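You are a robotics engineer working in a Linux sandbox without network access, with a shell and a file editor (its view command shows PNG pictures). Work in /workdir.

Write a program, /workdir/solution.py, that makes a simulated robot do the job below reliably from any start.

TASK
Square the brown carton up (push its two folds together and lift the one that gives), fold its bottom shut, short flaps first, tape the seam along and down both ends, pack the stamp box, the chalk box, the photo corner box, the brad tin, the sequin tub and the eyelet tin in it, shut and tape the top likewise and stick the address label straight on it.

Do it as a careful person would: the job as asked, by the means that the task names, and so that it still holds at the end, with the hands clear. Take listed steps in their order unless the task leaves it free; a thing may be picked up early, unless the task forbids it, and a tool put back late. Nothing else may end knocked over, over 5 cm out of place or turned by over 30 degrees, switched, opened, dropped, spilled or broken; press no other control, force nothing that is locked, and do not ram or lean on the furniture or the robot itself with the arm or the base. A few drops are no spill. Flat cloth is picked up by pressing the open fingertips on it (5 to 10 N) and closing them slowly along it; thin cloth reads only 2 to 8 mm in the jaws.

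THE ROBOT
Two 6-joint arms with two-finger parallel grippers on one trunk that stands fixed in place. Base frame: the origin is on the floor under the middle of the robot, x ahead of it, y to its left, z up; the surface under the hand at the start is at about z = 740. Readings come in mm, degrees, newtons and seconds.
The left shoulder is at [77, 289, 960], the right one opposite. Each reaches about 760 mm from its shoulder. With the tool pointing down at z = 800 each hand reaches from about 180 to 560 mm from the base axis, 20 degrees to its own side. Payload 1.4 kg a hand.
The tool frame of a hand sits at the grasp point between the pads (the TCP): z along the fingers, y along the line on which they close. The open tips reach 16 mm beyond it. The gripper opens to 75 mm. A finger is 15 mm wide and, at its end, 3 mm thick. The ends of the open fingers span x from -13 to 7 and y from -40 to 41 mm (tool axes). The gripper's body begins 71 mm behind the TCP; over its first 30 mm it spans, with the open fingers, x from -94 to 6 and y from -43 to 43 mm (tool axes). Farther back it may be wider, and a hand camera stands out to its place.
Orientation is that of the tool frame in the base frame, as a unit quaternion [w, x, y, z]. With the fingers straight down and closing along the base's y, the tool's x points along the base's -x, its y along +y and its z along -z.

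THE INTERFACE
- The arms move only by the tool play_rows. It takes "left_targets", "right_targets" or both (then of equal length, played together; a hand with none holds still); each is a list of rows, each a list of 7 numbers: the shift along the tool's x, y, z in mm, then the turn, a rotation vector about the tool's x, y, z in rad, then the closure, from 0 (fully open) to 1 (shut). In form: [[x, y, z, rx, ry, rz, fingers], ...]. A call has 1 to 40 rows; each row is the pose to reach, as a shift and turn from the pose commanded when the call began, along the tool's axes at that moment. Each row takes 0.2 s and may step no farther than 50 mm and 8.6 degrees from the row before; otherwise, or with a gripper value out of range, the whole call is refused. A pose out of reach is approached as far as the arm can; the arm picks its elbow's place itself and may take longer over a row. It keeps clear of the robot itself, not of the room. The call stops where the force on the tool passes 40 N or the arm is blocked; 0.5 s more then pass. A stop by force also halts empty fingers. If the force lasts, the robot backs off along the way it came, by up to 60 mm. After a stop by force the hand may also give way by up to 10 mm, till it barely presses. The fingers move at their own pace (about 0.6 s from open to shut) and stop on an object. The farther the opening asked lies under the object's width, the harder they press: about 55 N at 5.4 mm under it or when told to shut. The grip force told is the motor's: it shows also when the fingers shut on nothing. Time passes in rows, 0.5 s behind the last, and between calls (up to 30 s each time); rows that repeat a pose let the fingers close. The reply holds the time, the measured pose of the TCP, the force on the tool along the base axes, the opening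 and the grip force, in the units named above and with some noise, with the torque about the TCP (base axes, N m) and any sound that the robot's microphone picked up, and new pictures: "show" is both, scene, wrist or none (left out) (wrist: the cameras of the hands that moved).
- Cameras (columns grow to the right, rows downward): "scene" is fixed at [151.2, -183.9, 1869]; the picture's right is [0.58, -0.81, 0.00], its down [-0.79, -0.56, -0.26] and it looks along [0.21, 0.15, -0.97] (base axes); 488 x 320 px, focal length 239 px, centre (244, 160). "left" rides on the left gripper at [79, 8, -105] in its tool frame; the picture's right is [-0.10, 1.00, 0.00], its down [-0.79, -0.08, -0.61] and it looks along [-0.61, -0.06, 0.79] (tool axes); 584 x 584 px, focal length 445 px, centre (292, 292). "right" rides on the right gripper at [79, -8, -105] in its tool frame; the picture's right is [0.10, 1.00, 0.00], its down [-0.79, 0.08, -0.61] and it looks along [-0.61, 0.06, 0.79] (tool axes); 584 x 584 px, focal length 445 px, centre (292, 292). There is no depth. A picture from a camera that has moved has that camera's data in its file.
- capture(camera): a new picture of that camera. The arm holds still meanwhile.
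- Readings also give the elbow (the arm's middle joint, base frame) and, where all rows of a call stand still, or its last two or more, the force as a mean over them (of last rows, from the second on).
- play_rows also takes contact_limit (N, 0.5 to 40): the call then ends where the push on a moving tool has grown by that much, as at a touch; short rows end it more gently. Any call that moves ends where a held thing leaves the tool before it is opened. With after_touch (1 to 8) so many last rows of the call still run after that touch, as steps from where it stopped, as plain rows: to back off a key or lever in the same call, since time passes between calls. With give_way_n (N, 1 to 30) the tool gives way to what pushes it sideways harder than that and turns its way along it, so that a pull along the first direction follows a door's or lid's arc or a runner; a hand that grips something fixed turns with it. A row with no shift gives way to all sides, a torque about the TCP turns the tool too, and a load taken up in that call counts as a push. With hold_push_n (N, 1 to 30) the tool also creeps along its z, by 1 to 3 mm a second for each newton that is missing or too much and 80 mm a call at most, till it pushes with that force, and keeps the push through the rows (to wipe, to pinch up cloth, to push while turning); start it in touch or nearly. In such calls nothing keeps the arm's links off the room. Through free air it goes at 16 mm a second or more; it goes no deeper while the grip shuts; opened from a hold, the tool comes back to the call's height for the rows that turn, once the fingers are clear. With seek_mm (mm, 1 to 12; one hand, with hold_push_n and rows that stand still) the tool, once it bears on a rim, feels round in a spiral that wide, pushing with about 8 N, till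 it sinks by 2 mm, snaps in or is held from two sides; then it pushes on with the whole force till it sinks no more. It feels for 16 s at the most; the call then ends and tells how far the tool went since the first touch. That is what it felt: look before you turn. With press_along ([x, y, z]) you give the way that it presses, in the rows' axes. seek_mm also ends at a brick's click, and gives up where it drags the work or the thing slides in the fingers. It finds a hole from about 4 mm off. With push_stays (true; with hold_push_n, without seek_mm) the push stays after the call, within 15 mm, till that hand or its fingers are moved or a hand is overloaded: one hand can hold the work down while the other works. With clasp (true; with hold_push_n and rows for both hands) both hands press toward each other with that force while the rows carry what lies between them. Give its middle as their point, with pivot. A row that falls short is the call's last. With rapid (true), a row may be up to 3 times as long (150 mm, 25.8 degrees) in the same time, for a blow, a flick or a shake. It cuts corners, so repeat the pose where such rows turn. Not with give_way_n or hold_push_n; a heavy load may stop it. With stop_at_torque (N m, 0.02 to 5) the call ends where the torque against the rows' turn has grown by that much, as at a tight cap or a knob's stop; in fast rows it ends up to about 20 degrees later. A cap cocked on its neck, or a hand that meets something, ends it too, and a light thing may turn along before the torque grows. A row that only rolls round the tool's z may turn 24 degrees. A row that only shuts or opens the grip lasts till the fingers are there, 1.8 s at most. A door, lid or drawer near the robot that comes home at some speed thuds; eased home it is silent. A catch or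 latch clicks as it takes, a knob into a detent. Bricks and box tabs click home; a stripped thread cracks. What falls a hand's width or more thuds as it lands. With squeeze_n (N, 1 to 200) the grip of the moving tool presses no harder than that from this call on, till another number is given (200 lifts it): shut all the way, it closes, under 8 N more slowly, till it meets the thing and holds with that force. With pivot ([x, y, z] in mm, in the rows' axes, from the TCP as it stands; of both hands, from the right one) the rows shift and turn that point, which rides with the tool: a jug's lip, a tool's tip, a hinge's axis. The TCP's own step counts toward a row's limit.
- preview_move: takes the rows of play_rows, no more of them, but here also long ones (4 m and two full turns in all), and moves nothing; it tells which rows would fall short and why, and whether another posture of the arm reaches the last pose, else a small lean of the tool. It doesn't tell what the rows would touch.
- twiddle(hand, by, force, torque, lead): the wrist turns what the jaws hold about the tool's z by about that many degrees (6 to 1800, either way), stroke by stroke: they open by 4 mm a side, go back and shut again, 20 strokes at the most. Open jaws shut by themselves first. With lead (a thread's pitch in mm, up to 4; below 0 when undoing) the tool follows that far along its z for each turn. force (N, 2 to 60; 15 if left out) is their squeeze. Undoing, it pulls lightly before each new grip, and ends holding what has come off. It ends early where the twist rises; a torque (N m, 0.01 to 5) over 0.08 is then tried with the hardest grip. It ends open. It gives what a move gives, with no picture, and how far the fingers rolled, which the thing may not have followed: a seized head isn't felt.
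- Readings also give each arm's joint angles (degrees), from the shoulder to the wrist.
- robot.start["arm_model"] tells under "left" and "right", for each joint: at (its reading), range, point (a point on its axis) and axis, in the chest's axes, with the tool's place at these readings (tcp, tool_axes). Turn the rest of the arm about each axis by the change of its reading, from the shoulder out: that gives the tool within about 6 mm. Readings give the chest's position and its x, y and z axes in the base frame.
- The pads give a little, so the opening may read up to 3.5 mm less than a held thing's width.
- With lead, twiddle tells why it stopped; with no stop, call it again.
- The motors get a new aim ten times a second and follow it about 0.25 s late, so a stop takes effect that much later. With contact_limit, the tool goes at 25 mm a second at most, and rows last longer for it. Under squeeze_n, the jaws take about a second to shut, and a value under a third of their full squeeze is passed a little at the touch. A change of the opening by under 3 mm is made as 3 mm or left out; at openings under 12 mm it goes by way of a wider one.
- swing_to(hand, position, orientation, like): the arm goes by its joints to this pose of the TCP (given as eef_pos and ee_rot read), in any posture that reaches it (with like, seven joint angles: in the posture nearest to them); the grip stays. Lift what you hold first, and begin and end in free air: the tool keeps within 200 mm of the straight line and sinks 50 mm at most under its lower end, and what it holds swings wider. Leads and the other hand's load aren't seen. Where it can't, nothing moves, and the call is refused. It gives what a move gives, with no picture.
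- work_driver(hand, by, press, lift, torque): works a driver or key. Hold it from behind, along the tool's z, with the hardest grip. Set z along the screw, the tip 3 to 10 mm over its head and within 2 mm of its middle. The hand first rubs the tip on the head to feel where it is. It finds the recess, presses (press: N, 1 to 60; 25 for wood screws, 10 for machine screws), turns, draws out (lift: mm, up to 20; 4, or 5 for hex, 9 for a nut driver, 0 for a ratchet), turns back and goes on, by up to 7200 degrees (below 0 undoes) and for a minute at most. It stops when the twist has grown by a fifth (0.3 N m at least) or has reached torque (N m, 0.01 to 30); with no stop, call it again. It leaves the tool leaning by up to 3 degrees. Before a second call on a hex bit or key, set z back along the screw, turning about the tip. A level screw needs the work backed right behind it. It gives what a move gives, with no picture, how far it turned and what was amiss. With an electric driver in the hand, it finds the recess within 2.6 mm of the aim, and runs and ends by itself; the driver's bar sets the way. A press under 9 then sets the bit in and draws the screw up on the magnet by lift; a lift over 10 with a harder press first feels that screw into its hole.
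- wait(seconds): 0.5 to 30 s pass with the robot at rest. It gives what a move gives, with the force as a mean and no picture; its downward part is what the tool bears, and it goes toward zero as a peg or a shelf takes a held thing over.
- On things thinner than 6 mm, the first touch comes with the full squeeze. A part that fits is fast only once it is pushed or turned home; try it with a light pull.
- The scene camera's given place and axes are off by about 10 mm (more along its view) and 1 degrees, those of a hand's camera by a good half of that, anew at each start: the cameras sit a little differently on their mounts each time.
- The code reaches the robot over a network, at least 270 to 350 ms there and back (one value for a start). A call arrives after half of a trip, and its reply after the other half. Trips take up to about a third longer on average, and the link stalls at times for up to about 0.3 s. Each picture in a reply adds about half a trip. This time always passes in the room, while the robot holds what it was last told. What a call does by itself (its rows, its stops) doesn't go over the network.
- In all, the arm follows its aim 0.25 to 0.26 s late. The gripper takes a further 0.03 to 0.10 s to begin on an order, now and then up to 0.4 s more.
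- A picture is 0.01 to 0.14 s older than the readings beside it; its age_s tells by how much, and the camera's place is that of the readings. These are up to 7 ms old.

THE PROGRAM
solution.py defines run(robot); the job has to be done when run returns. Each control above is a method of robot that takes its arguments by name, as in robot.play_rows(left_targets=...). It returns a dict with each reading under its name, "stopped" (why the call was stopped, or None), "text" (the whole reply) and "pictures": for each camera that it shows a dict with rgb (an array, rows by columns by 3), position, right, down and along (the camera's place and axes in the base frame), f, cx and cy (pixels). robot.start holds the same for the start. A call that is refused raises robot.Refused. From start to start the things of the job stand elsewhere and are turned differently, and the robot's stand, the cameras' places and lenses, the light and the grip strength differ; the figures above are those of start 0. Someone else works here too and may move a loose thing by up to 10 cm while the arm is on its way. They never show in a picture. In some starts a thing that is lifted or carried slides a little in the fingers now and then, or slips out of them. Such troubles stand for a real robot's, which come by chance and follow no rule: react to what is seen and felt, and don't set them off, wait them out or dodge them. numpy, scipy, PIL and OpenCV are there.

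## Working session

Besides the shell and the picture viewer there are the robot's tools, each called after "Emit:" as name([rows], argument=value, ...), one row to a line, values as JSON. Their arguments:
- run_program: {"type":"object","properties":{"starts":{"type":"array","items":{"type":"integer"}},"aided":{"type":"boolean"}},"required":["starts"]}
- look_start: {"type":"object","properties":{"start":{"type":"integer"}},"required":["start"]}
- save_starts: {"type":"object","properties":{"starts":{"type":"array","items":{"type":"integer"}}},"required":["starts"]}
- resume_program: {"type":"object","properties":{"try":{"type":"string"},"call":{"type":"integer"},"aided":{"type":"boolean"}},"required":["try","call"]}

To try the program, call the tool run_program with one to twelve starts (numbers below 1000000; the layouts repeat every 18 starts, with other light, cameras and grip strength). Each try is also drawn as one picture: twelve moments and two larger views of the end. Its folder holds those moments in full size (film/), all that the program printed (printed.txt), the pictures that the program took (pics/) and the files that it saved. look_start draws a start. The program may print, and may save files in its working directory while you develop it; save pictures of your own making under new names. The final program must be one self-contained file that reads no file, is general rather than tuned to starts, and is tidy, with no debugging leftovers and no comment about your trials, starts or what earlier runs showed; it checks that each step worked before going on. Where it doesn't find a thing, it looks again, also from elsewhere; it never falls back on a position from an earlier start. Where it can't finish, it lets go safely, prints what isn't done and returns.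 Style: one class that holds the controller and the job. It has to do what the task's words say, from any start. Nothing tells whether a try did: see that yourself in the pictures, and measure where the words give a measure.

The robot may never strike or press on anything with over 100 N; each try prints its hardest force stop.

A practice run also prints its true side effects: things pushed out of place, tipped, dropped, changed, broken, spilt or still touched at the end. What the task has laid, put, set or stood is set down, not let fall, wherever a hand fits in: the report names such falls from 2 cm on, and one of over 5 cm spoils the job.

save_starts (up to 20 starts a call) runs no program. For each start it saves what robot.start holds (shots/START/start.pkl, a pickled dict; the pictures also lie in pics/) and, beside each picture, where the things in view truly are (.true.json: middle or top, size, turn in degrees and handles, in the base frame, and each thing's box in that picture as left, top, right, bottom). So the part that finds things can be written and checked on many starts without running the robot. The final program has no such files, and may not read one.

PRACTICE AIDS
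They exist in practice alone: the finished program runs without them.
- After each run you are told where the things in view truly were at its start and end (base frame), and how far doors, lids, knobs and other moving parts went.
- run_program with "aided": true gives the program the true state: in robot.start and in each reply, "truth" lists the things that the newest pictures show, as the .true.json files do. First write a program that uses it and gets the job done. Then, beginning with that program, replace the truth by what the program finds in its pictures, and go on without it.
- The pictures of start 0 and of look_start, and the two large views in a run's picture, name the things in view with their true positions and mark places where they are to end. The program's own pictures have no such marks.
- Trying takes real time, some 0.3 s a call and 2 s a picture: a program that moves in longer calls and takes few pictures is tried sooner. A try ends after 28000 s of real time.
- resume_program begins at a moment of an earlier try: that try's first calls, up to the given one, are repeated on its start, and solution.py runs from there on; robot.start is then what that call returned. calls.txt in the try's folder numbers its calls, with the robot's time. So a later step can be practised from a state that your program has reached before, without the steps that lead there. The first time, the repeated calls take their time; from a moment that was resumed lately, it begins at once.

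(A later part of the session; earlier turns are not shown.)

```bash
cd /workdir; ls; wc -l src/*.py; cat src/a_geometry.py
```

```text
__pycache__
dev
pics
runs
shots
solution.py
src
start0
truth_tab.py
v
  275 src/a_geometry.py
   77 src/b_sight.py
   94 src/c_things.py
  257 src/d_motion.py
  199 src/e_look.py
   50 src/f_find.py
  952 total
"""Erects, packs, tapes and labels a carton with two soft arms."""
from collections import namedtuple
from functools import lru_cache
from itertools import product

import cv2
import numpy as np
from scipy import ndimage
from scipy.spatial.distance import cdist
from scipy.spatial.transform import Rotation

# Lengths are in mm, forces in N and angles in degrees; only the joints' angles are in rad.
HANDS = ("left", "right")
OTHER = {"left": "right", "right": "left"}
SIDE = {"left": 1, "right": -1}
X, Y, Z = np.eye(3)
TABLE = 740.0


def vec(*values):
    return np.array(values, float)


def unit(v):
    return v / np.linalg.norm(v)


def cross(a, b):
    return a[..., [1, 2, 0]] * b[..., [2, 0, 1]] - a[..., [2, 0, 1]] * b[..., [1, 2, 0]]


def sin(degrees):
    return np.sin(np.radians(degrees))


def cos(degrees):
    return np.cos(np.radians(degrees))


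def heading(degrees):
    return vec(cos(degrees), sin(degrees), 0)


def wrap(degrees, period=360.0):
    return (degrees + period / 2) % period - period / 2


def turn(axis, degrees=1.0):
    """The rotation about an axis, by the axis' length times the angle."""
    return cv2.Rodrigues(np.radians(axis * degrees))[0]


def rotvec(R):
    return Rotation.from_matrix(R).as_rotvec()


def angle_between(Ra, Rb):
    return np.degrees(np.linalg.norm(rotvec(Ra @ Rb.T)))


def frame(z, x):
    """Axes with the given z and an x as near as can be to the one given."""
    z = unit(z)
    x = unit(x - z * (x @ z))
    return np.column_stack([x, cross(z, x), z])


def down(yaw=0.0, tilt=0.0, side=0.0):
    """Fingers down, then swung left by side, forward by tilt and turned by yaw."""
    return turn(Z, yaw) @ turn(-Y, tilt) @ turn(X, side) @ np.diag([-1.0, 1.0, -1.0])


def climb(score, start, spread, random, rounds=12, size=30):
    """The best parameters that a shrinking cloud of random tries finds, and their score."""
    best = middle = np.array(start, float)
    top, spread = score(best), np.array(spread, float)
    for _ in range(rounds):
        tries = middle + spread * random.standard_normal((size, len(best)))
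        scores = np.array([score(t) for t in tries])
        elite = tries[np.argsort(-scores)[:size // 5]]
        if scores.max() > top:
            best, top = elite[0], scores.max()
        spread = 0.5 * spread + 0.425 * np.sqrt(((elite - middle) ** 2).mean(axis=0))
        middle = (elite.sum(axis=0) + best) / (len(elite) + 1)
    return best, top


def settle(misses, start, leeway, scales):
    """Parameters that shrink the misses, with ever less regard for far ones, each within its leeway of the start."""
    x = start = np.array(start, float)
    stiffness = 1 / np.array(leeway, float) ** 2
    for scale in scales:
        miss = misses(x)
        slopes = np.array([(misses(x + 0.01 * step) - miss) / 0.01 for step in np.eye(len(x))])
        weighted = slopes / (1 + (miss / scale) ** 2) ** 2
        x = x - np.linalg.solve(weighted @ slopes.T + np.diag(stiffness), weighted @ miss + stiffness * (x - start))
    return x


# ------------------------------------------------------------------------ the arms

# An arm stands on a base with axes of its own, and its joints truly stand off their readings by zero.
# The joints are the base's yaw, three pitches, and the wrist's yaw and roll.
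Arm = namedtuple("Arm", "base axes zero")
RATED = {hand: Arm(vec(60, 300 * SIDE[hand], 960), np.eye(3), np.zeros(6)) for hand in HANDS}
SHOULDER_OUT, UPPER_ARM, FOREARM, WRIST_LINK = 20.0, 264.0, vec(245, 60), 74.0
TCP_FROM_WRIST = vec(44, 0, 166.3)
JOINT_RANGE = np.radians([[-148, 148], [-88, 118], [-88, 85], [-88, 88], [-88, 88], [-118, 118]])
TOOL_AT_ZERO = np.column_stack([-Z, Y, X])
FINGERTIP = vec(0, 0, 16)


def spin(axis, rad):
    c, s = np.cos(rad), np.sin(rad)
    i, j = (axis + 1) % 3, (axis + 2) % 3
    R = np.eye(3)
    R[i, i] = R[j, j] = c
    R[j, i], R[i, j] = s, -s
    return R


def forward(arm, q):
    """The TCP's position, the tool's axes, and each joint's point and axis."""
    q = q + arm.zero
    R1 = arm.axes @ spin(2, q[0])
    R2, R3, R4 = (R1 @ spin(1, pitch) for pitch in np.cumsum(q[1:4]))
    R5 = R4 @ spin(2, q[4])
    R = R5 @ spin(0, q[5]) @ TOOL_AT_ZERO
    shoulder = arm.base + R1[:, 0] * SHOULDER_OUT
    elbow = shoulder + R2[:, 2] * UPPER_ARM
    bend = elbow + R3[:, ::2] @ FOREARM
    wrist = bend + R4[:, 0] * WRIST_LINK
    points = np.array([arm.base, shoulder, elbow, bend, wrist, wrist])
    axes = np.array([R1[:, 2], R1[:, 1], R1[:, 1], R1[:, 1], R4[:, 2], R5[:, 0]])
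    return wrist + R @ TCP_FROM_WRIST, R, points, axes


def joint_room(q):
    return np.degrees(min((q - JOINT_RANGE[:, 0]).min(), (JOINT_RANGE[:, 1] - q).min()))


def inverse(arm, p, R):
    """Joint angles for a pose, and the room to the nearest limit in degrees (below 0: out of reach)."""
    w = (p - R @ TCP_FROM_WRIST - arm.base) @ arm.axes
    bearing = np.arctan2(w[1], w[0])
    local = spin(2, -bearing) @ arm.axes.T @ R @ TOOL_AT_ZERO.T
    yaw = np.arcsin(min(1.0, max(-1.0, local[1, 0])))
    pitch = (np.arctan2(-local[2, 0], local[0, 0]) + np.pi / 2) % (2 * np.pi) - np.pi / 2
    roll = np.arctan2(-local[1, 2], local[1, 1])
    out = np.hypot(w[0], w[1]) - SHOULDER_OUT - WRIST_LINK * np.cos(pitch)
    up = w[2] + WRIST_LINK * np.sin(pitch)
    fore, span = np.hypot(*FOREARM), np.hypot(out, up)
    bend = np.arccos(min(1.0, max(-1.0, (span ** 2 - UPPER_ARM ** 2 - fore ** 2) / (2 * UPPER_ARM * fore))))
    shoulder = np.arctan2(out, up) - np.arctan2(fore * np.sin(bend), UPPER_ARM + fore * np.cos(bend))
    elbow = bend - np.arctan2(*FOREARM)
    q = vec(bearing, shoulder, elbow, pitch - shoulder - elbow, yaw, roll) - arm.zero
    return q, min(joint_room(q), (UPPER_ARM + fore - 4 - span) / 2)


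def torques(arm, q, point, force):
    """What a force at a point of the tool does to the joints, in N mm."""
    p, R, points, axes = forward(arm, q)
    return (cross(p + R @ point - points, force) * axes).sum(axis=1)


def tip_at(point, R):
    """The TCP's position that puts the shut fingertips at a point."""
    return point - R @ FINGERTIP


# ---------------------------------------------------------------------- free space

# A solid that the arms keep clear of: its middle, its axes and half of its size along them.
Block = namedtuple("Block", "centre axes half")
ROBOT_BLOCKS = [Block(vec(0, 0, 860), np.eye(3), vec(155, 420, 32)), Block(vec(0, 0, 1300), np.eye(3), vec(45, 45, 500))]
CUBE = np.array(list(product((-1.0, 1.0), repeat=3)))
NO_BALLS = np.zeros((0, 4))


def corners(block):
    return block.centre + (CUBE * block.half) @ block.axes.T


def stacked(blocks):
    return Block(*(np.array(field) for field in zip(*blocks)))


ROBOT = stacked(ROBOT_BLOCKS)


def moved(balls, p, R):
    return np.column_stack([p + balls[:, :3] @ R.T, balls[:, 3]])


@lru_cache(maxsize=None)
def hand_balls(grip):
    """The gripper as balls (x, y, z, radius) in the tool frame."""
    finger = [(1, 0, 11, 5), (-5, 1, -3, 8), (-4, 2, -22, 10), (-24, 2, -22, 10), (-6, 6, -42, 12),
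              (-30, 6, -42, 12), (-52, 7, -48, 11)] + [(x, 16, -62, 9) for x in (-87, -66, -45, -24, -2)]
    balls = [(x, side * (37.5 * (1 - grip) + out), z, r) for side in (-1, 1) for x, out, z, r in finger]
    balls += [(x, y, -78, 15) for x in (-8, -44, -80) for y in (-28, 0, 28)] + [(-80, 0, -103, 15)]
    balls += [(-44, 0, z, 30) for z in (-105, -135, -166)] + [(x, 0, -123, 8) for x in (5, 25, 45, 65)]
    return np.array(balls + [(86, 8, -118, 15), (86, -8, -118, 15)], float)


def arm_balls(arm, q, tool_balls):
    """Balls in the base frame that stand for an arm and what its tool carries."""
    p, R, points, axes = forward(arm, q)
    _, shoulder, elbow, bend, wrist, _ = points
    fore = bend - elbow
    knee = elbow + FOREARM[1] * (FOREARM[1] * fore + FOREARM[0] * cross(fore, axes[2])) / (fore @ fore)
    centres = np.vstack([wrist + 40 * axes[4], wrist + 75 * axes[4], (wrist + bend) / 2,
                         knee + np.outer(np.arange(7) / 6, bend - knee),
                         shoulder + np.outer((0.4, 0.6, 0.8, 1.0), elbow - shoulder)])
    return np.vstack([moved(tool_balls, p, R), np.column_stack([centres, [31] * 2 + [35] * 12])])


def gap_to_blocks(balls, blocks):
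    """The least distance between the balls and the stacked blocks; below 0 where they overlap."""
    out = np.abs((balls[:, :3] - blocks.centre[:, None]) @ blocks.axes) - blocks.half[:, None]
    distance = np.sqrt((np.maximum(out, 0) ** 2).sum(axis=2)) + np.minimum(out.max(axis=2), 0)
    return (distance - balls[:, 3]).min()


def gap_between(a, b):
    return (cdist(a[:, :3], b[:, :3]) - a[:, 3:] - b[:, 3]).min()


def find_way(start, goal, gap, random, margin=22.0):
    """Joint angles that lead from start to goal with room to spare, by two trees that grow together."""
    reach = np.array([450.0, 450, 350, 250, 200, 110])
    ends = [(q, gap(q) - 2) for q in (start, goal)]

    def span(a, b):
        return np.linalg.norm((a - b) * reach, axis=-1)

    def advance(a, b):
        """The farthest free place on the straight way from a to b."""
        count = int(span(a, b) / 14) + 1
        for i in range(1, count + 1):
            q = a + (b - a) * i / count
            if gap(q) < min([margin] + [room + 0.2 * span(q, end) for end, room in ends]):
                return a + (b - a) * (i - 1) / count
        return b

    if advance(start, goal) is goal:
        return [start, goal]
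    trees = [[[start]], [[goal]]]
    for attempt in range(1500):
        spread = random.uniform(0.05, 0.7)
        target = start + (goal - start) * random.choice([0, random.random(), 1]) + random.normal(0, spread, 6)
        target = np.clip(target, JOINT_RANGE[:, 0] + 0.08, JOINT_RANGE[:, 1] - 0.08)
        target[2] = max(target[2], -1.0)
        branches = []
        for tree in trees[::1 if attempt % 2 else -1]:
            branch = tree[np.argmin(span(np.array([b[-1] for b in tree]), target))]
            wanted, target = target, advance(branch[-1], target)
            branches.append(branch + [target])
            if span(branch[-1], target) > 1:
                tree.append(branches[-1])
        if target is wanted:
            first, second = branches[::1 if attempt % 2 else -1]
            way = first + second[-2::-1]
            for _ in range(60):
                i = random.integers(len(way) - 2)
                k = random.integers(i + 1, len(way) - 1)
                a, b = (way[n] + random.random() * (way[n + 1] - way[n]) for n in (i, k))
                if advance(a, b) is b:
                    way = way[:i + 1] + [a, b] + way[k + 1:]
            short = [start]
            while len(way) > 1:
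                way = way[next((k for k in range(len(way) - 1, 1, -1) if advance(way[0], way[k]) is way[k]), 1):]
                short.append(way[0])
            return short
    return None
```

```bash
cd /workdir; cat src/b_sight.py src/c_things.py
```

```text
# --------------------------------------------------------------------------- sight

# A hand camera's picture, with the arm's joint angles, the lens (f, cx, cy), the other arm as balls and its colours.
View = namedtuple("View", "hand q rgb lens other masks")


def rays_of(view, pixels):
    """Unit rays in the camera's axes through pixels (column, row)."""
    f, cx, cy = view.lens
    rays = np.column_stack([(pixels - [cx - 0.5, cy - 0.5]) / f, np.ones(len(pixels))])
    return rays / np.linalg.norm(rays, axis=1)[:, None]


def outside(rays, eye, parts):
    """The angle (rad) by which each ray from the eye passes outside of the convex parts; below 0 where it hits one."""
    least = np.ones(len(rays))
    for part in parts:
        seen = part - eye
        seen /= np.linalg.norm(seen, axis=1)[:, None]
        x, y, z = middle = seen.mean(axis=0)
        flat = seen @ [[y, x * z], [-x, y * z], [0, -x * x - y * y]] / np.maximum(seen @ middle, 0.02)[:, None]
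        ring = cv2.convexHull(flat.astype(np.float32), returnPoints=False)[:, 0]
        normals = cross(seen[np.roll(ring, -1)], seen[ring])
        normals /= np.linalg.norm(normals, axis=1)[:, None] + 1e-12
        least = np.minimum(least, (normals @ rays.T).max(axis=0))
    return least


def tints(rgb):
    """Red and blue against green, in hundredths of a logarithm, and the brightness of the strongest channel."""
    smooth = cv2.GaussianBlur(rgb.astype(np.float32), (0, 0), 1.2) + 0.5
    red, blue = (100 * np.log(smooth[..., c] / smooth[..., 1]) for c in (0, 2))
    return red, blue, smooth.max(axis=2)


def border(rgb, mask, clear, count, random):
    """Pixels on a mask's border, each moved to where the colour changes fastest."""
    v, u = np.nonzero(mask & ~ndimage.binary_erosion(mask) & ndimage.binary_erosion(clear, iterations=5))
    some = random.permutation(len(u))[:count]
    u, v = u[some], v[some]
    soft = cv2.GaussianBlur(mask.astype(np.float32), (0, 0), 2.5)
    normals = np.column_stack([soft[v, u - 1] - soft[v, u + 1], soft[v - 1, u] - soft[v + 1, u]])
    normals /= np.linalg.norm(normals, axis=1)[:, None] + 1e-9
    steps = np.arange(-3, 4.6, 0.5)
    line = [v[:, None] + steps * normals[:, 1:], u[:, None] + steps * normals[:, :1]]
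    smooth = cv2.GaussianBlur(rgb.astype(np.float32), (0, 0), 0.9)
    colours = np.stack([ndimage.map_coordinates(smooth[..., c], line, order=1) for c in range(3)])
    change = np.linalg.norm(colours[..., 2:] - colours[..., :-2], axis=0)
    weight = np.maximum(change - 0.6 * change.max(axis=1, keepdims=True), 1e-9)
    return np.column_stack([u, v]) + (weight @ steps[1:-1] / weight.sum(axis=1))[:, None] * normals


def rectangle_round(points):
    """The middle and the yaw, within 45 degrees of the base's axes, of the smallest rectangle round most of the points."""
    if len(points) < 100:
        raise Trouble("the mat or the carton on it is not in sight")
    spans = {yaw: np.percentile(points @ turn(Z, yaw)[:2, :2], [2, 98], axis=0) for yaw in range(-44, 45, 2)}
    yaw = min(spans, key=lambda yaw: np.prod(np.ptp(spans[yaw], axis=0)))
    return vec(*turn(Z, yaw)[:2, :2] @ spans[yaw].mean(axis=0), yaw)


# Postures of the right arm, mirrored for the left, and poses (x, y, z, yaw, tilt) over the table's ends.
SURVEY_POSTURES = [(9, 21, 1, 69, 19, -86), (32, 15, 13, 35, -7, -94), (-4, 3, 45, 51, 62, 22), (53, 22, -8, 66, 12, 108),
                   (72, 30, -2, 77, -47, -5)]
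SURVEY_SIDES = [(440, 300, 1010, 15, 22), (380, 330, 980, 0, 0), (250, 350, 965, 0, -8)]
OPEN_FINGERTIPS = np.array([(5.2, -39, 14.5), (5.2, 39, 14.5)])
# The size of an arm's errors: six joints' zeros, the base's shift and lean, the camera's shift and turn.
USUAL_ERRORS = (0.4, 0.4, 0.4, 1.8, 1.5, 2.1, 0.9, 0.7, 0.7, 0.15, 0.35, 2.5, 3.7, 6.6, 0.3, 0.3, 0.3)


def arm_with_errors(hand, errors):
    """An arm whose joints' zeros are off, though hardly its TCP in the middle of its reach."""
    arm, middle = RATED[hand]._replace(zero=np.radians(errors[:6])), np.radians([0, 30, -10, 68, 0, 0])
    shift = forward(RATED[hand], middle)[0] - forward(arm, middle)[0] + vec(-1.4, 0, -1.4) + errors[6:9]
    return Arm(arm.base + shift, turn(vec(errors[9], errors[10] - 0.9, 0)), arm.zero)


# -------------------------------------------------------------------------- things

def cuboid(*spans):
    return np.array(list(product(*spans)), float)


def drum(x, y, radius, low, high):
    return np.array([vec(x, y, z) + radius * heading(a) for a in range(0, 360, 15) for z in (low, high)])


def placed(parts, x, y, yaw=0.0, z=0.0):
    R = turn(Z, yaw)
    return [part @ R.T + [x, y, z] for part in parts]


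# Colours: the least and the most strength of the tint, and its direction with a tolerance.
COLOURS = {"mat": (26, 120, 200, 20), "wood": (12, 29, 300, 28), "card": (30.5, 50, 303, 13), "tape": (50, 190, 301, 11),
           "blue": (35, 190, 127, 20), "purple": (35, 190, 60, 18), "lime": (45, 190, 235, 13), "pink": (30, 90, 19, 13),
           "orange": (66, 190, 303, 9), "yellow": (62, 190, 283, 8), "red": (60, 190, 350, 14)}
MAT_TINT = vec(-56, -20.5)
MAT_TOP, MAT_HALF = 741.0, vec(159.5, 219.7)

Item = namedtuple("Item", "colour size")
ITEMS = {"stamp box": Item("blue", vec(78, 46, 30)), "chalk box": Item("purple", vec(72, 50, 22)),
         "brad tin": Item("orange", vec(52, 52, 24)), "eyelet tin": Item("yellow", vec(48, 48, 30)),
         "sequin tub": Item("pink", vec(44, 44, 38)), "photo corner box": Item("lime", vec(62, 40, 34))}

# The tape gun's own frame has its origin in the handle's middle; it lies on its side, with x toward the roller.
GUN_HEIGHT = TABLE + 29
GUN_PARTS = [cuboid((-59, 52), (-15, 15), (-14, 14)), drum(130, 25.5, 55, -24, 24), drum(130, 25.5, 38, -29, 29)]
ROLLER = vec(235, -32.5, 0)
GUN_BALLS = np.array([(x, 0, 0, 20) for x in (-45, -15, 15, 45)]
                     + [(130 + 30 * cos(a), 25.5 + 30 * sin(a), z, 27) for a in range(0, 360, 45) for z in (-8, 8)]
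                     + [(x, y, z, r) for x, y, r in ((235, -32.5, 14), (222, -15, 11), (205, -12, 18)) for z in (-17, 0, 17)])
GUN_WEIGHT = (4.5, vec(90, 12, 0))

LABEL_HALF, FEEDER_HALF = vec(57, 38), vec(59, 60, 37.5)
LABEL_HEIGHT, FEEDER_BEHIND_LABEL = TABLE + 75, 26.0
LEAFLET_LEAN, LEAFLET_HALF = 25.0, vec(30, 210, 146)

# The carton: where its middle is, which way its seam runs, how it is tipped (a rotation), the angle between
# its walls, and by how much the flaps at its upper and at its lower end are folded in.
Carton = namedtuple("Carton", "x y yaw tipped skew upper lower")
STANDING, ON_SIDE, ON_END = np.eye(3), turn(X, 90), turn(Y, 90)
OPEN, SHUT, FLAT_SKEW = np.zeros(4), np.full(4, 90.0), 2.0
WALL_OUT, HINGE_UP, FLAP = vec(112, 82, 112, 82), vec(47, 51, 47, 51), 80.0


def panels(box):
    """A carton's walls and flaps as blocks. Its sides count from the seam's far end to the left; even ones are short."""
    lean = 80 * heading(box.skew)
    folds = np.array([110 * X - lean, 110 * X + lean, -110 * X + lean, -110 * X - lean])
    spans = np.roll(folds, -1, axis=0) - folds
    blocks = {}
    for side, half in enumerate((80, 110, 80, 110)):
        along = spans[side] / (2 * half)
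        out = vec(along[1], -along[0], 0)
        middle = folds[side] + half * along + 2 * out
        blocks[f"wall {side}"] = Block(middle, np.array([out, along, Z]).T, vec(2, half, HINGE_UP[side]))
        for name, up, angle in (("upper", Z, box.upper[side]), ("lower", -Z, box.lower[side])):
            c, s = cos(angle), sin(angle)
            axes = np.array([c * out + s * up, along, c * up - s * out]).T
            blocks[f"{name} {side}"] = Block(middle + HINGE_UP[side] * up + FLAP / 2 * axes[:, 2], axes, vec(2, half - 4, FLAP / 2))
    R = turn(Z, box.yaw) @ box.tipped
    depth = max(np.abs(R[2] @ b.axes) @ b.half - R[2] @ b.centre for b in blocks.values())
    middle = vec(box.x, box.y, MAT_TOP + depth)
    return {"box " + name: Block(middle + R @ b.centre, R @ b.axes, b.half) for name, b in blocks.items()}


def carton_parts(box):
    """The carton's outline as convex parts."""
    points = {name: corners(block) for name, block in panels(box).items()}
    body = [name for name in points if "wall" in name or getattr(box, name.split()[1])[int(name[-1])] > 89]
    return [np.vstack([points.pop(name) for name in body])] + list(points.values())


def middle_of(box):
    blocks = panels(box)
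    return (blocks["box wall 0"].centre + blocks["box wall 2"].centre) / 2


def yaw_of(block):
    return np.degrees(np.arctan2(block.axes[1, 0], block.axes[0, 0]))


def leaflet_block(x, y, yaw):
    axes = turn(Z, yaw) @ turn(Y, LEAFLET_LEAN)
    return Block(vec(x, y, TABLE) + axes @ (LEAFLET_HALF * [1, 0, 1]), axes, LEAFLET_HALF)


def gun_block(x, y, yaw):
    return Block(vec(x, y, GUN_HEIGHT) + turn(Z, yaw) @ vec(93.5, 18, 0), turn(Z, yaw), vec(154, 63, 29))
```

```bash
cd /workdir; cat src/d_motion.py
```

```text
# ---------------------------------------------------------------------- the joints

# A joint comes to rest behind its command, and yields to a load in its servo and in its gear (N mm per rad).
FRICTION_LAG = np.radians([0.28, 0.05, 1.05, 1.2, 1.0, 0.85])
DROOP = np.radians([0.0, -0.17, -0.18, 0.0, 0.0, 0.0])
BACKLASH = np.radians([0.12, 0.1, 0.04, 0.19, 0.2, 0.13])
SERVO_STIFFNESS = vec(80, 80, 80, 10, 10, 10) * 1000
GEAR_STIFFNESS = vec(570, 570, 570, 130, 130, 130) * 1000
LONGEST_LEAD = 62.0
NO_PUSH, NO_LOAD = np.zeros(3), (0.0, np.zeros(3))

# What a hand is told: the TCP's place and axes, the closure, and the force that it is to exert.
Aim = namedtuple("Aim", "p R grip push", defaults=(None,) * 4)


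def lag_limit(q):
    """How far a command leads a moving joint; the shoulder's friction grows with the arm's reach."""
    lever = 5.4 * UPPER_ARM * np.sin(q[1]) + 3.7 * (FOREARM @ [np.cos(q[1] + q[2]), np.sin(q[1] + q[2])] + 20)
    return FRICTION_LAG + BACKLASH + np.radians([0, abs(lever) / 1000, 0, 0, 0, 0])


class Trouble(Exception):
    """A step of the job has failed."""


class Job:
    """The controller of both arms and the steps of the job."""

    def __init__(self, robot):
        self.robot = robot
        self.reading = dict(robot.start)
        self.random = np.random.default_rng(0)
        self.arm = dict(RATED)
        self.command = {hand: self.joints(hand) for hand in HANDS}
        self.lag = {hand: np.zeros(6) for hand in HANDS}
        self.trim = {hand: np.zeros(6) for hand in HANDS}
        self.load = {hand: NO_LOAD for hand in HANDS}
        self.contact = {hand: FINGERTIP for hand in HANDS}
        self.carried = {hand: NO_BALLS for hand in HANDS}
        self.aim = {hand: Aim(*self.pose(hand), 0.0, NO_PUSH) for hand in HANDS}
        self.blocks = {"table": Block(vec(500, 0, TABLE - 100), np.eye(3), vec(900, 1500, 100))}
        self.mount, self.blind, self.cast = {}, {}, {}
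        self.mat = self.box = self.gun = self.gun_home = self.grasp = self.label = None

    # ---------------------------------------------------------------- readings

    def read_pose(self, hand):
        w, x, y, z = self.reading[hand + "_ee_rot"]
        return vec(*self.reading[hand + "_eef_pos"]), Rotation.from_quat([x, y, z, w]).as_matrix()

    def joints(self, hand):
        """The motors' angles; the tool's pose tells them more finely than their own readings."""
        q = inverse(RATED[hand], *self.read_pose(hand))[0]
        told = np.array(self.reading[hand + "_joint angles"])[[0, 1, 3, 4, 5, 6]] - [0, 0, 90, 0, 90, 0]
        told = np.radians(told * ([-1, 1, 1, 1, 1, -1] if hand == "left" else [1, 1, 1, 1, -1, 1]))
        return q if np.abs(q - told).max() < 0.004 else told

    def flex(self, hand, q):
        """How far the links sag behind the motors under their own weight and a held thing's."""
        weight, centre = self.load[hand]
        own = torques(RATED[hand], q, vec(-20, 0, -90), -8 * Z) * [0, 0, 0, 1, 1, 1] + [0, 9000 * np.sin(q[1]), 0, 0, 0, 0]
        return (own + torques(RATED[hand], q, centre, -weight * Z)) / GEAR_STIFFNESS

    def links(self, hand):
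        q = self.joints(hand)
        return q + self.flex(hand, q) - BACKLASH * np.clip(self.lag[hand] / lag_limit(q), -1, 1)

    def pose(self, hand):
        """Where the tool truly is, as far as the calibration tells."""
        return forward(self.arm[hand], self.links(hand))[:2]

    def touch_point(self, hand):
        p, R = self.pose(hand)
        return p + R @ self.contact[hand]

    def miss(self, hand):
        """From where the tool's point of contact is aimed to where it is."""
        aim = self.aim[hand]
        return self.touch_point(hand) - aim.p - aim.R @ self.contact[hand]

    def width(self, hand):
        return self.reading[hand + "_width"]

    def heard(self, sound):
        return any(sound in line for line in self.reading["text"].splitlines() if line.startswith("heard"))

    def note(self, reply):
        self.reading.update(reply)
        return reply

    def pause(self, seconds):
        for _ in range(int(np.ceil(seconds / 30))):
            self.note(self.robot.wait(seconds=min(seconds, 30)))

    # ------------------------------------------------------------------ motion

    def lead(self, hand, q, lag, push):
        """The command that brings the links to q against their friction, the held load and a push."""
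        arm, (weight, centre) = self.arm[hand], self.load[hand]
        p, _, points, axes = forward(arm, q)
        shifts = np.linspace(1, 0, 21)[:, None] * torques(arm, q, self.contact[hand], push) / SERVO_STIFFNESS
        length = np.linalg.norm((lag + shifts) @ cross(axes, p - points), axis=1)
        give = shifts[np.argmax(length < LONGEST_LEAD + 3.3 * np.linalg.norm(push))]
        bear = torques(arm, q, centre, weight * Z) / SERVO_STIFFNESS
        return q - self.flex(hand, q) + lag + DROOP + self.trim[hand] + bear + give

    def anchor(self, hand):
        """Takes the place where a free hand has come to rest as its aim, so that the next move makes up for the miss."""
        q = self.links(hand)
        self.aim[hand] = Aim(*self.pose(hand), *self.aim[hand][2:])
        miss = self.command[hand] - self.lead(hand, q, self.lag[hand], self.aim[hand].push)
        self.trim[hand] = np.clip(self.trim[hand] + miss, -0.03, 0.03)

    def adopt(self, hand, command):
        self.command[hand] = command
        self.lag[hand] = np.clip(command - self.joints(hand), -lag_limit(command), lag_limit(command))
        self.trim[hand] = np.zeros(6)
        self.aim[hand] = Aim(*self.pose(hand), self.aim[hand].grip, NO_PUSH)

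    def commands(self, hand, path):
        """The command, the lag and the aim of each row of a path, after those of the present."""
        arm, lag = self.arm[hand], self.lag[hand]
        rows, before = [(self.command[hand], lag, self.aim[hand])], inverse(arm, *self.aim[hand][:2])[0]
        for aim in path:
            q, room = inverse(arm, aim.p, aim.R)
            if room < -2 or gap_to_blocks(arm_balls(arm, q, hand_balls(aim.grip)), ROBOT) < 0:
                raise Trouble(f"the {hand} hand cannot reach {np.round(aim.p)}")
            lag = np.clip(lag + 5 * (q - before), -lag_limit(q), lag_limit(q))
            rows.append((np.clip(self.lead(hand, q, lag, aim.push), *(JOINT_RANGE + [0.01, -0.01]).T), lag, aim))
            before = q
        return rows

    @staticmethod
    def split_long_rows(rows):
        split = {hand: own[:1] for hand, own in rows.items()}
        for i in range(1, len(next(iter(rows.values())))):
            parts = 1
            for hand, own in rows.items():
                (pa, Ra), (pb, Rb) = (forward(RATED[hand], own[k][0])[:2] for k in (i - 1, i))
                parts = max(parts, int(max(np.linalg.norm(pb - pa) / 47, angle_between(Ra, Rb) / 8.1)) + 1)
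            for (hand, own), k in product(rows.items(), range(1, parts + 1)):
                split[hand].append((own[i - 1][0] + (own[i][0] - own[i - 1][0]) * k / parts, *own[i][1:]))
        return split

    def play(self, paths, **options):
        """Plays aims, one a row, leading each joint by its friction and its load."""
        rows = self.split_long_rows({hand: self.commands(hand, path) for hand, path in paths.items()})
        for first in range(1, len(next(iter(rows.values()))), 40):
            targets = {}
            for hand, own in rows.items():
                p0, R0 = forward(RATED[hand], self.command[hand])[:2]
                poses = [(*forward(RATED[hand], command)[:2], aim.grip) for command, _, aim in own[first:first + 40]]
                targets[hand + "_targets"] = [[*(p - p0) @ R0, *rotvec(R0.T @ R), grip] for p, R, grip in poses]
            try:
                reply = self.note(self.robot.play_rows(**targets, **options))
            except self.robot.Refused as refusal:
                raise Trouble(f"a move was refused ({refusal})")
            stop = reply["stopped"] or "out of reach" in reply["text"] and "a pose was out of reach"
            for hand, own in rows.items():
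                played = own[first - 1:first + 40]
                self.command[hand], self.lag[hand], self.aim[hand] = played[-1]
                if stop:
                    self.recover_command(hand, played)
            if stop:
                for hand in HANDS if "now the measured one" in reply["text"] else ():
                    self.adopt(hand, self.joints(hand))
                raise Trouble(f"a move was stopped ({stop})")

    def recover_command(self, hand, played):
        """After a stop the command lies on the rows' line, as far along as the tool got."""
        here = self.read_pose(hand)

        def distance(row):
            p, R = forward(RATED[hand], row[0])[:2]
            return np.hypot(np.linalg.norm(p - here[0]), angle_between(R, here[1]))
        line = [(a[0] + part * (b[0] - a[0]), b[2]) for a, b in zip(played, played[1:]) for part in np.linspace(0, 1, 25)]
        command, self.aim[hand] = min(line, key=distance)
        self.adopt(hand, command)

    def move(self, ways, speed=150.0, rest=1, arcs=False, exact=False, **options):
        """Moves each hand through its waypoints (the fields of Aim; None keeps a value), all hands together.

        The way between two waypoints is straight, or with arcs straight in the joints' angles.
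        With exact, the hands begin in free air and make up for what they have missed so far.
        """
        for hand in ways if exact else ():
            self.anchor(hand)
        now, paths = {hand: self.aim[hand] for hand in ways}, {hand: [] for hand in ways}
        for i in range(max(len(way) for way in ways.values())):
            goal, steps = {}, 1
            for hand, way in ways.items():
                a = now[hand]
                b = goal[hand] = Aim(*(old if new is None else new for old, new in zip(a, Aim(*way[min(i, len(way) - 1)]))))
                length = max(np.linalg.norm(b.p - a.p), 5 * angle_between(b.R, a.R) * min(1.0, speed / 100))
                steps = max(steps, int(np.ceil(max(length / (0.2 * speed), np.linalg.norm(b.push - a.push) / 3))))
            for hand in ways:
                a, b, arm = now[hand], goal[hand], self.arm[hand]
                qa, qb, twist = inverse(arm, a.p, a.R)[0], inverse(arm, b.p, b.R)[0], np.degrees(rotvec(b.R @ a.R.T))
                for part in np.arange(1, steps + 1) / steps:
                    straight = a.p + part * (b.p - a.p), turn(twist, part) @ a.R
                    pose = forward(arm, qa + part * (qb - qa))[:2] if arcs and part < 1 else straight
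                    paths[hand].append(Aim(*pose, b.grip, a.push + part * (b.push - a.push)))
            now = goal
        self.play({hand: path + path[-1:] * rest for hand, path in paths.items()}, **options)

    def go(self, hand, *waypoints, **options):
        self.move({hand: waypoints}, **options)

    def together(self, *stages, **options):
        """Moves both hands through stages, each of which holds a waypoint for either."""
        self.move({hand: [stage[hand] for stage in stages] for hand in HANDS}, **options)

    def grip(self, hand, closure, **options):
        self.go(hand, Aim(grip=closure), rest=5, **options)

    # -------------------------------------------------------------- free space

    def body(self, hand):
        aim = self.aim[hand]
        tool = np.vstack([hand_balls(aim.grip), self.carried[hand]])
        return arm_balls(self.arm[hand], inverse(self.arm[hand], aim.p, aim.R)[0], tool)

    def obstacles(self, ignore=()):
        return stacked([block for name, block in self.blocks.items() if not name.startswith(ignore)] + ROBOT_BLOCKS)

    def gauge(self, hand, grip, ignore=(), alone=False):
        """A function of a hand's joint angles that tells how clear it is of all things and, unless alone, of the other arm."""
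        own, theirs = np.vstack([hand_balls(grip), self.carried[hand]]), self.body(OTHER[hand])
        blocks = self.obstacles(ignore)

        def gap(q):
            balls = arm_balls(self.arm[hand], q, own)
            return min(gap_to_blocks(balls, blocks), np.inf if alone else gap_between(balls, theirs) - 15)
        return gap

    def room(self, hand, grip, ignore=(), alone=False):
        """A function of a hand's pose that tells the room around it; below 0 where it touches or is out of reach."""
        gap = self.gauge(hand, grip, ignore, alone)

        def room(p, R, *_):
            q, reach = inverse(self.arm[hand], p, R)
            return min(gap(q), 3 * reach) if reach > 0 else 3 * reach - 10
        return room

    def travel(self, hand, p, R, grip=None, push=NO_PUSH, speed=200.0):
        """Takes a hand through free air to a pose, round whatever is in the way."""
        arm, grip = self.arm[hand], self.aim[hand].grip if grip is None else grip
        start, (goal, reach) = inverse(arm, *self.aim[hand][:2])[0], inverse(arm, p, R)
        if reach < 0:
            raise Trouble(f"the {hand} hand cannot reach {np.round(p)}")
        way = find_way(start, goal, self.gauge(hand, min(grip, self.aim[hand].grip)), self.random)
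        if way is None:
            raise Trouble(f"the {hand} hand finds no way to {np.round(p)}")
        self.trim[hand] = np.zeros(6)
        self.go(hand, *[Aim(*forward(arm, q)[:2], grip, push) for q in way[1:]], speed=speed, rest=3, arcs=True)
```

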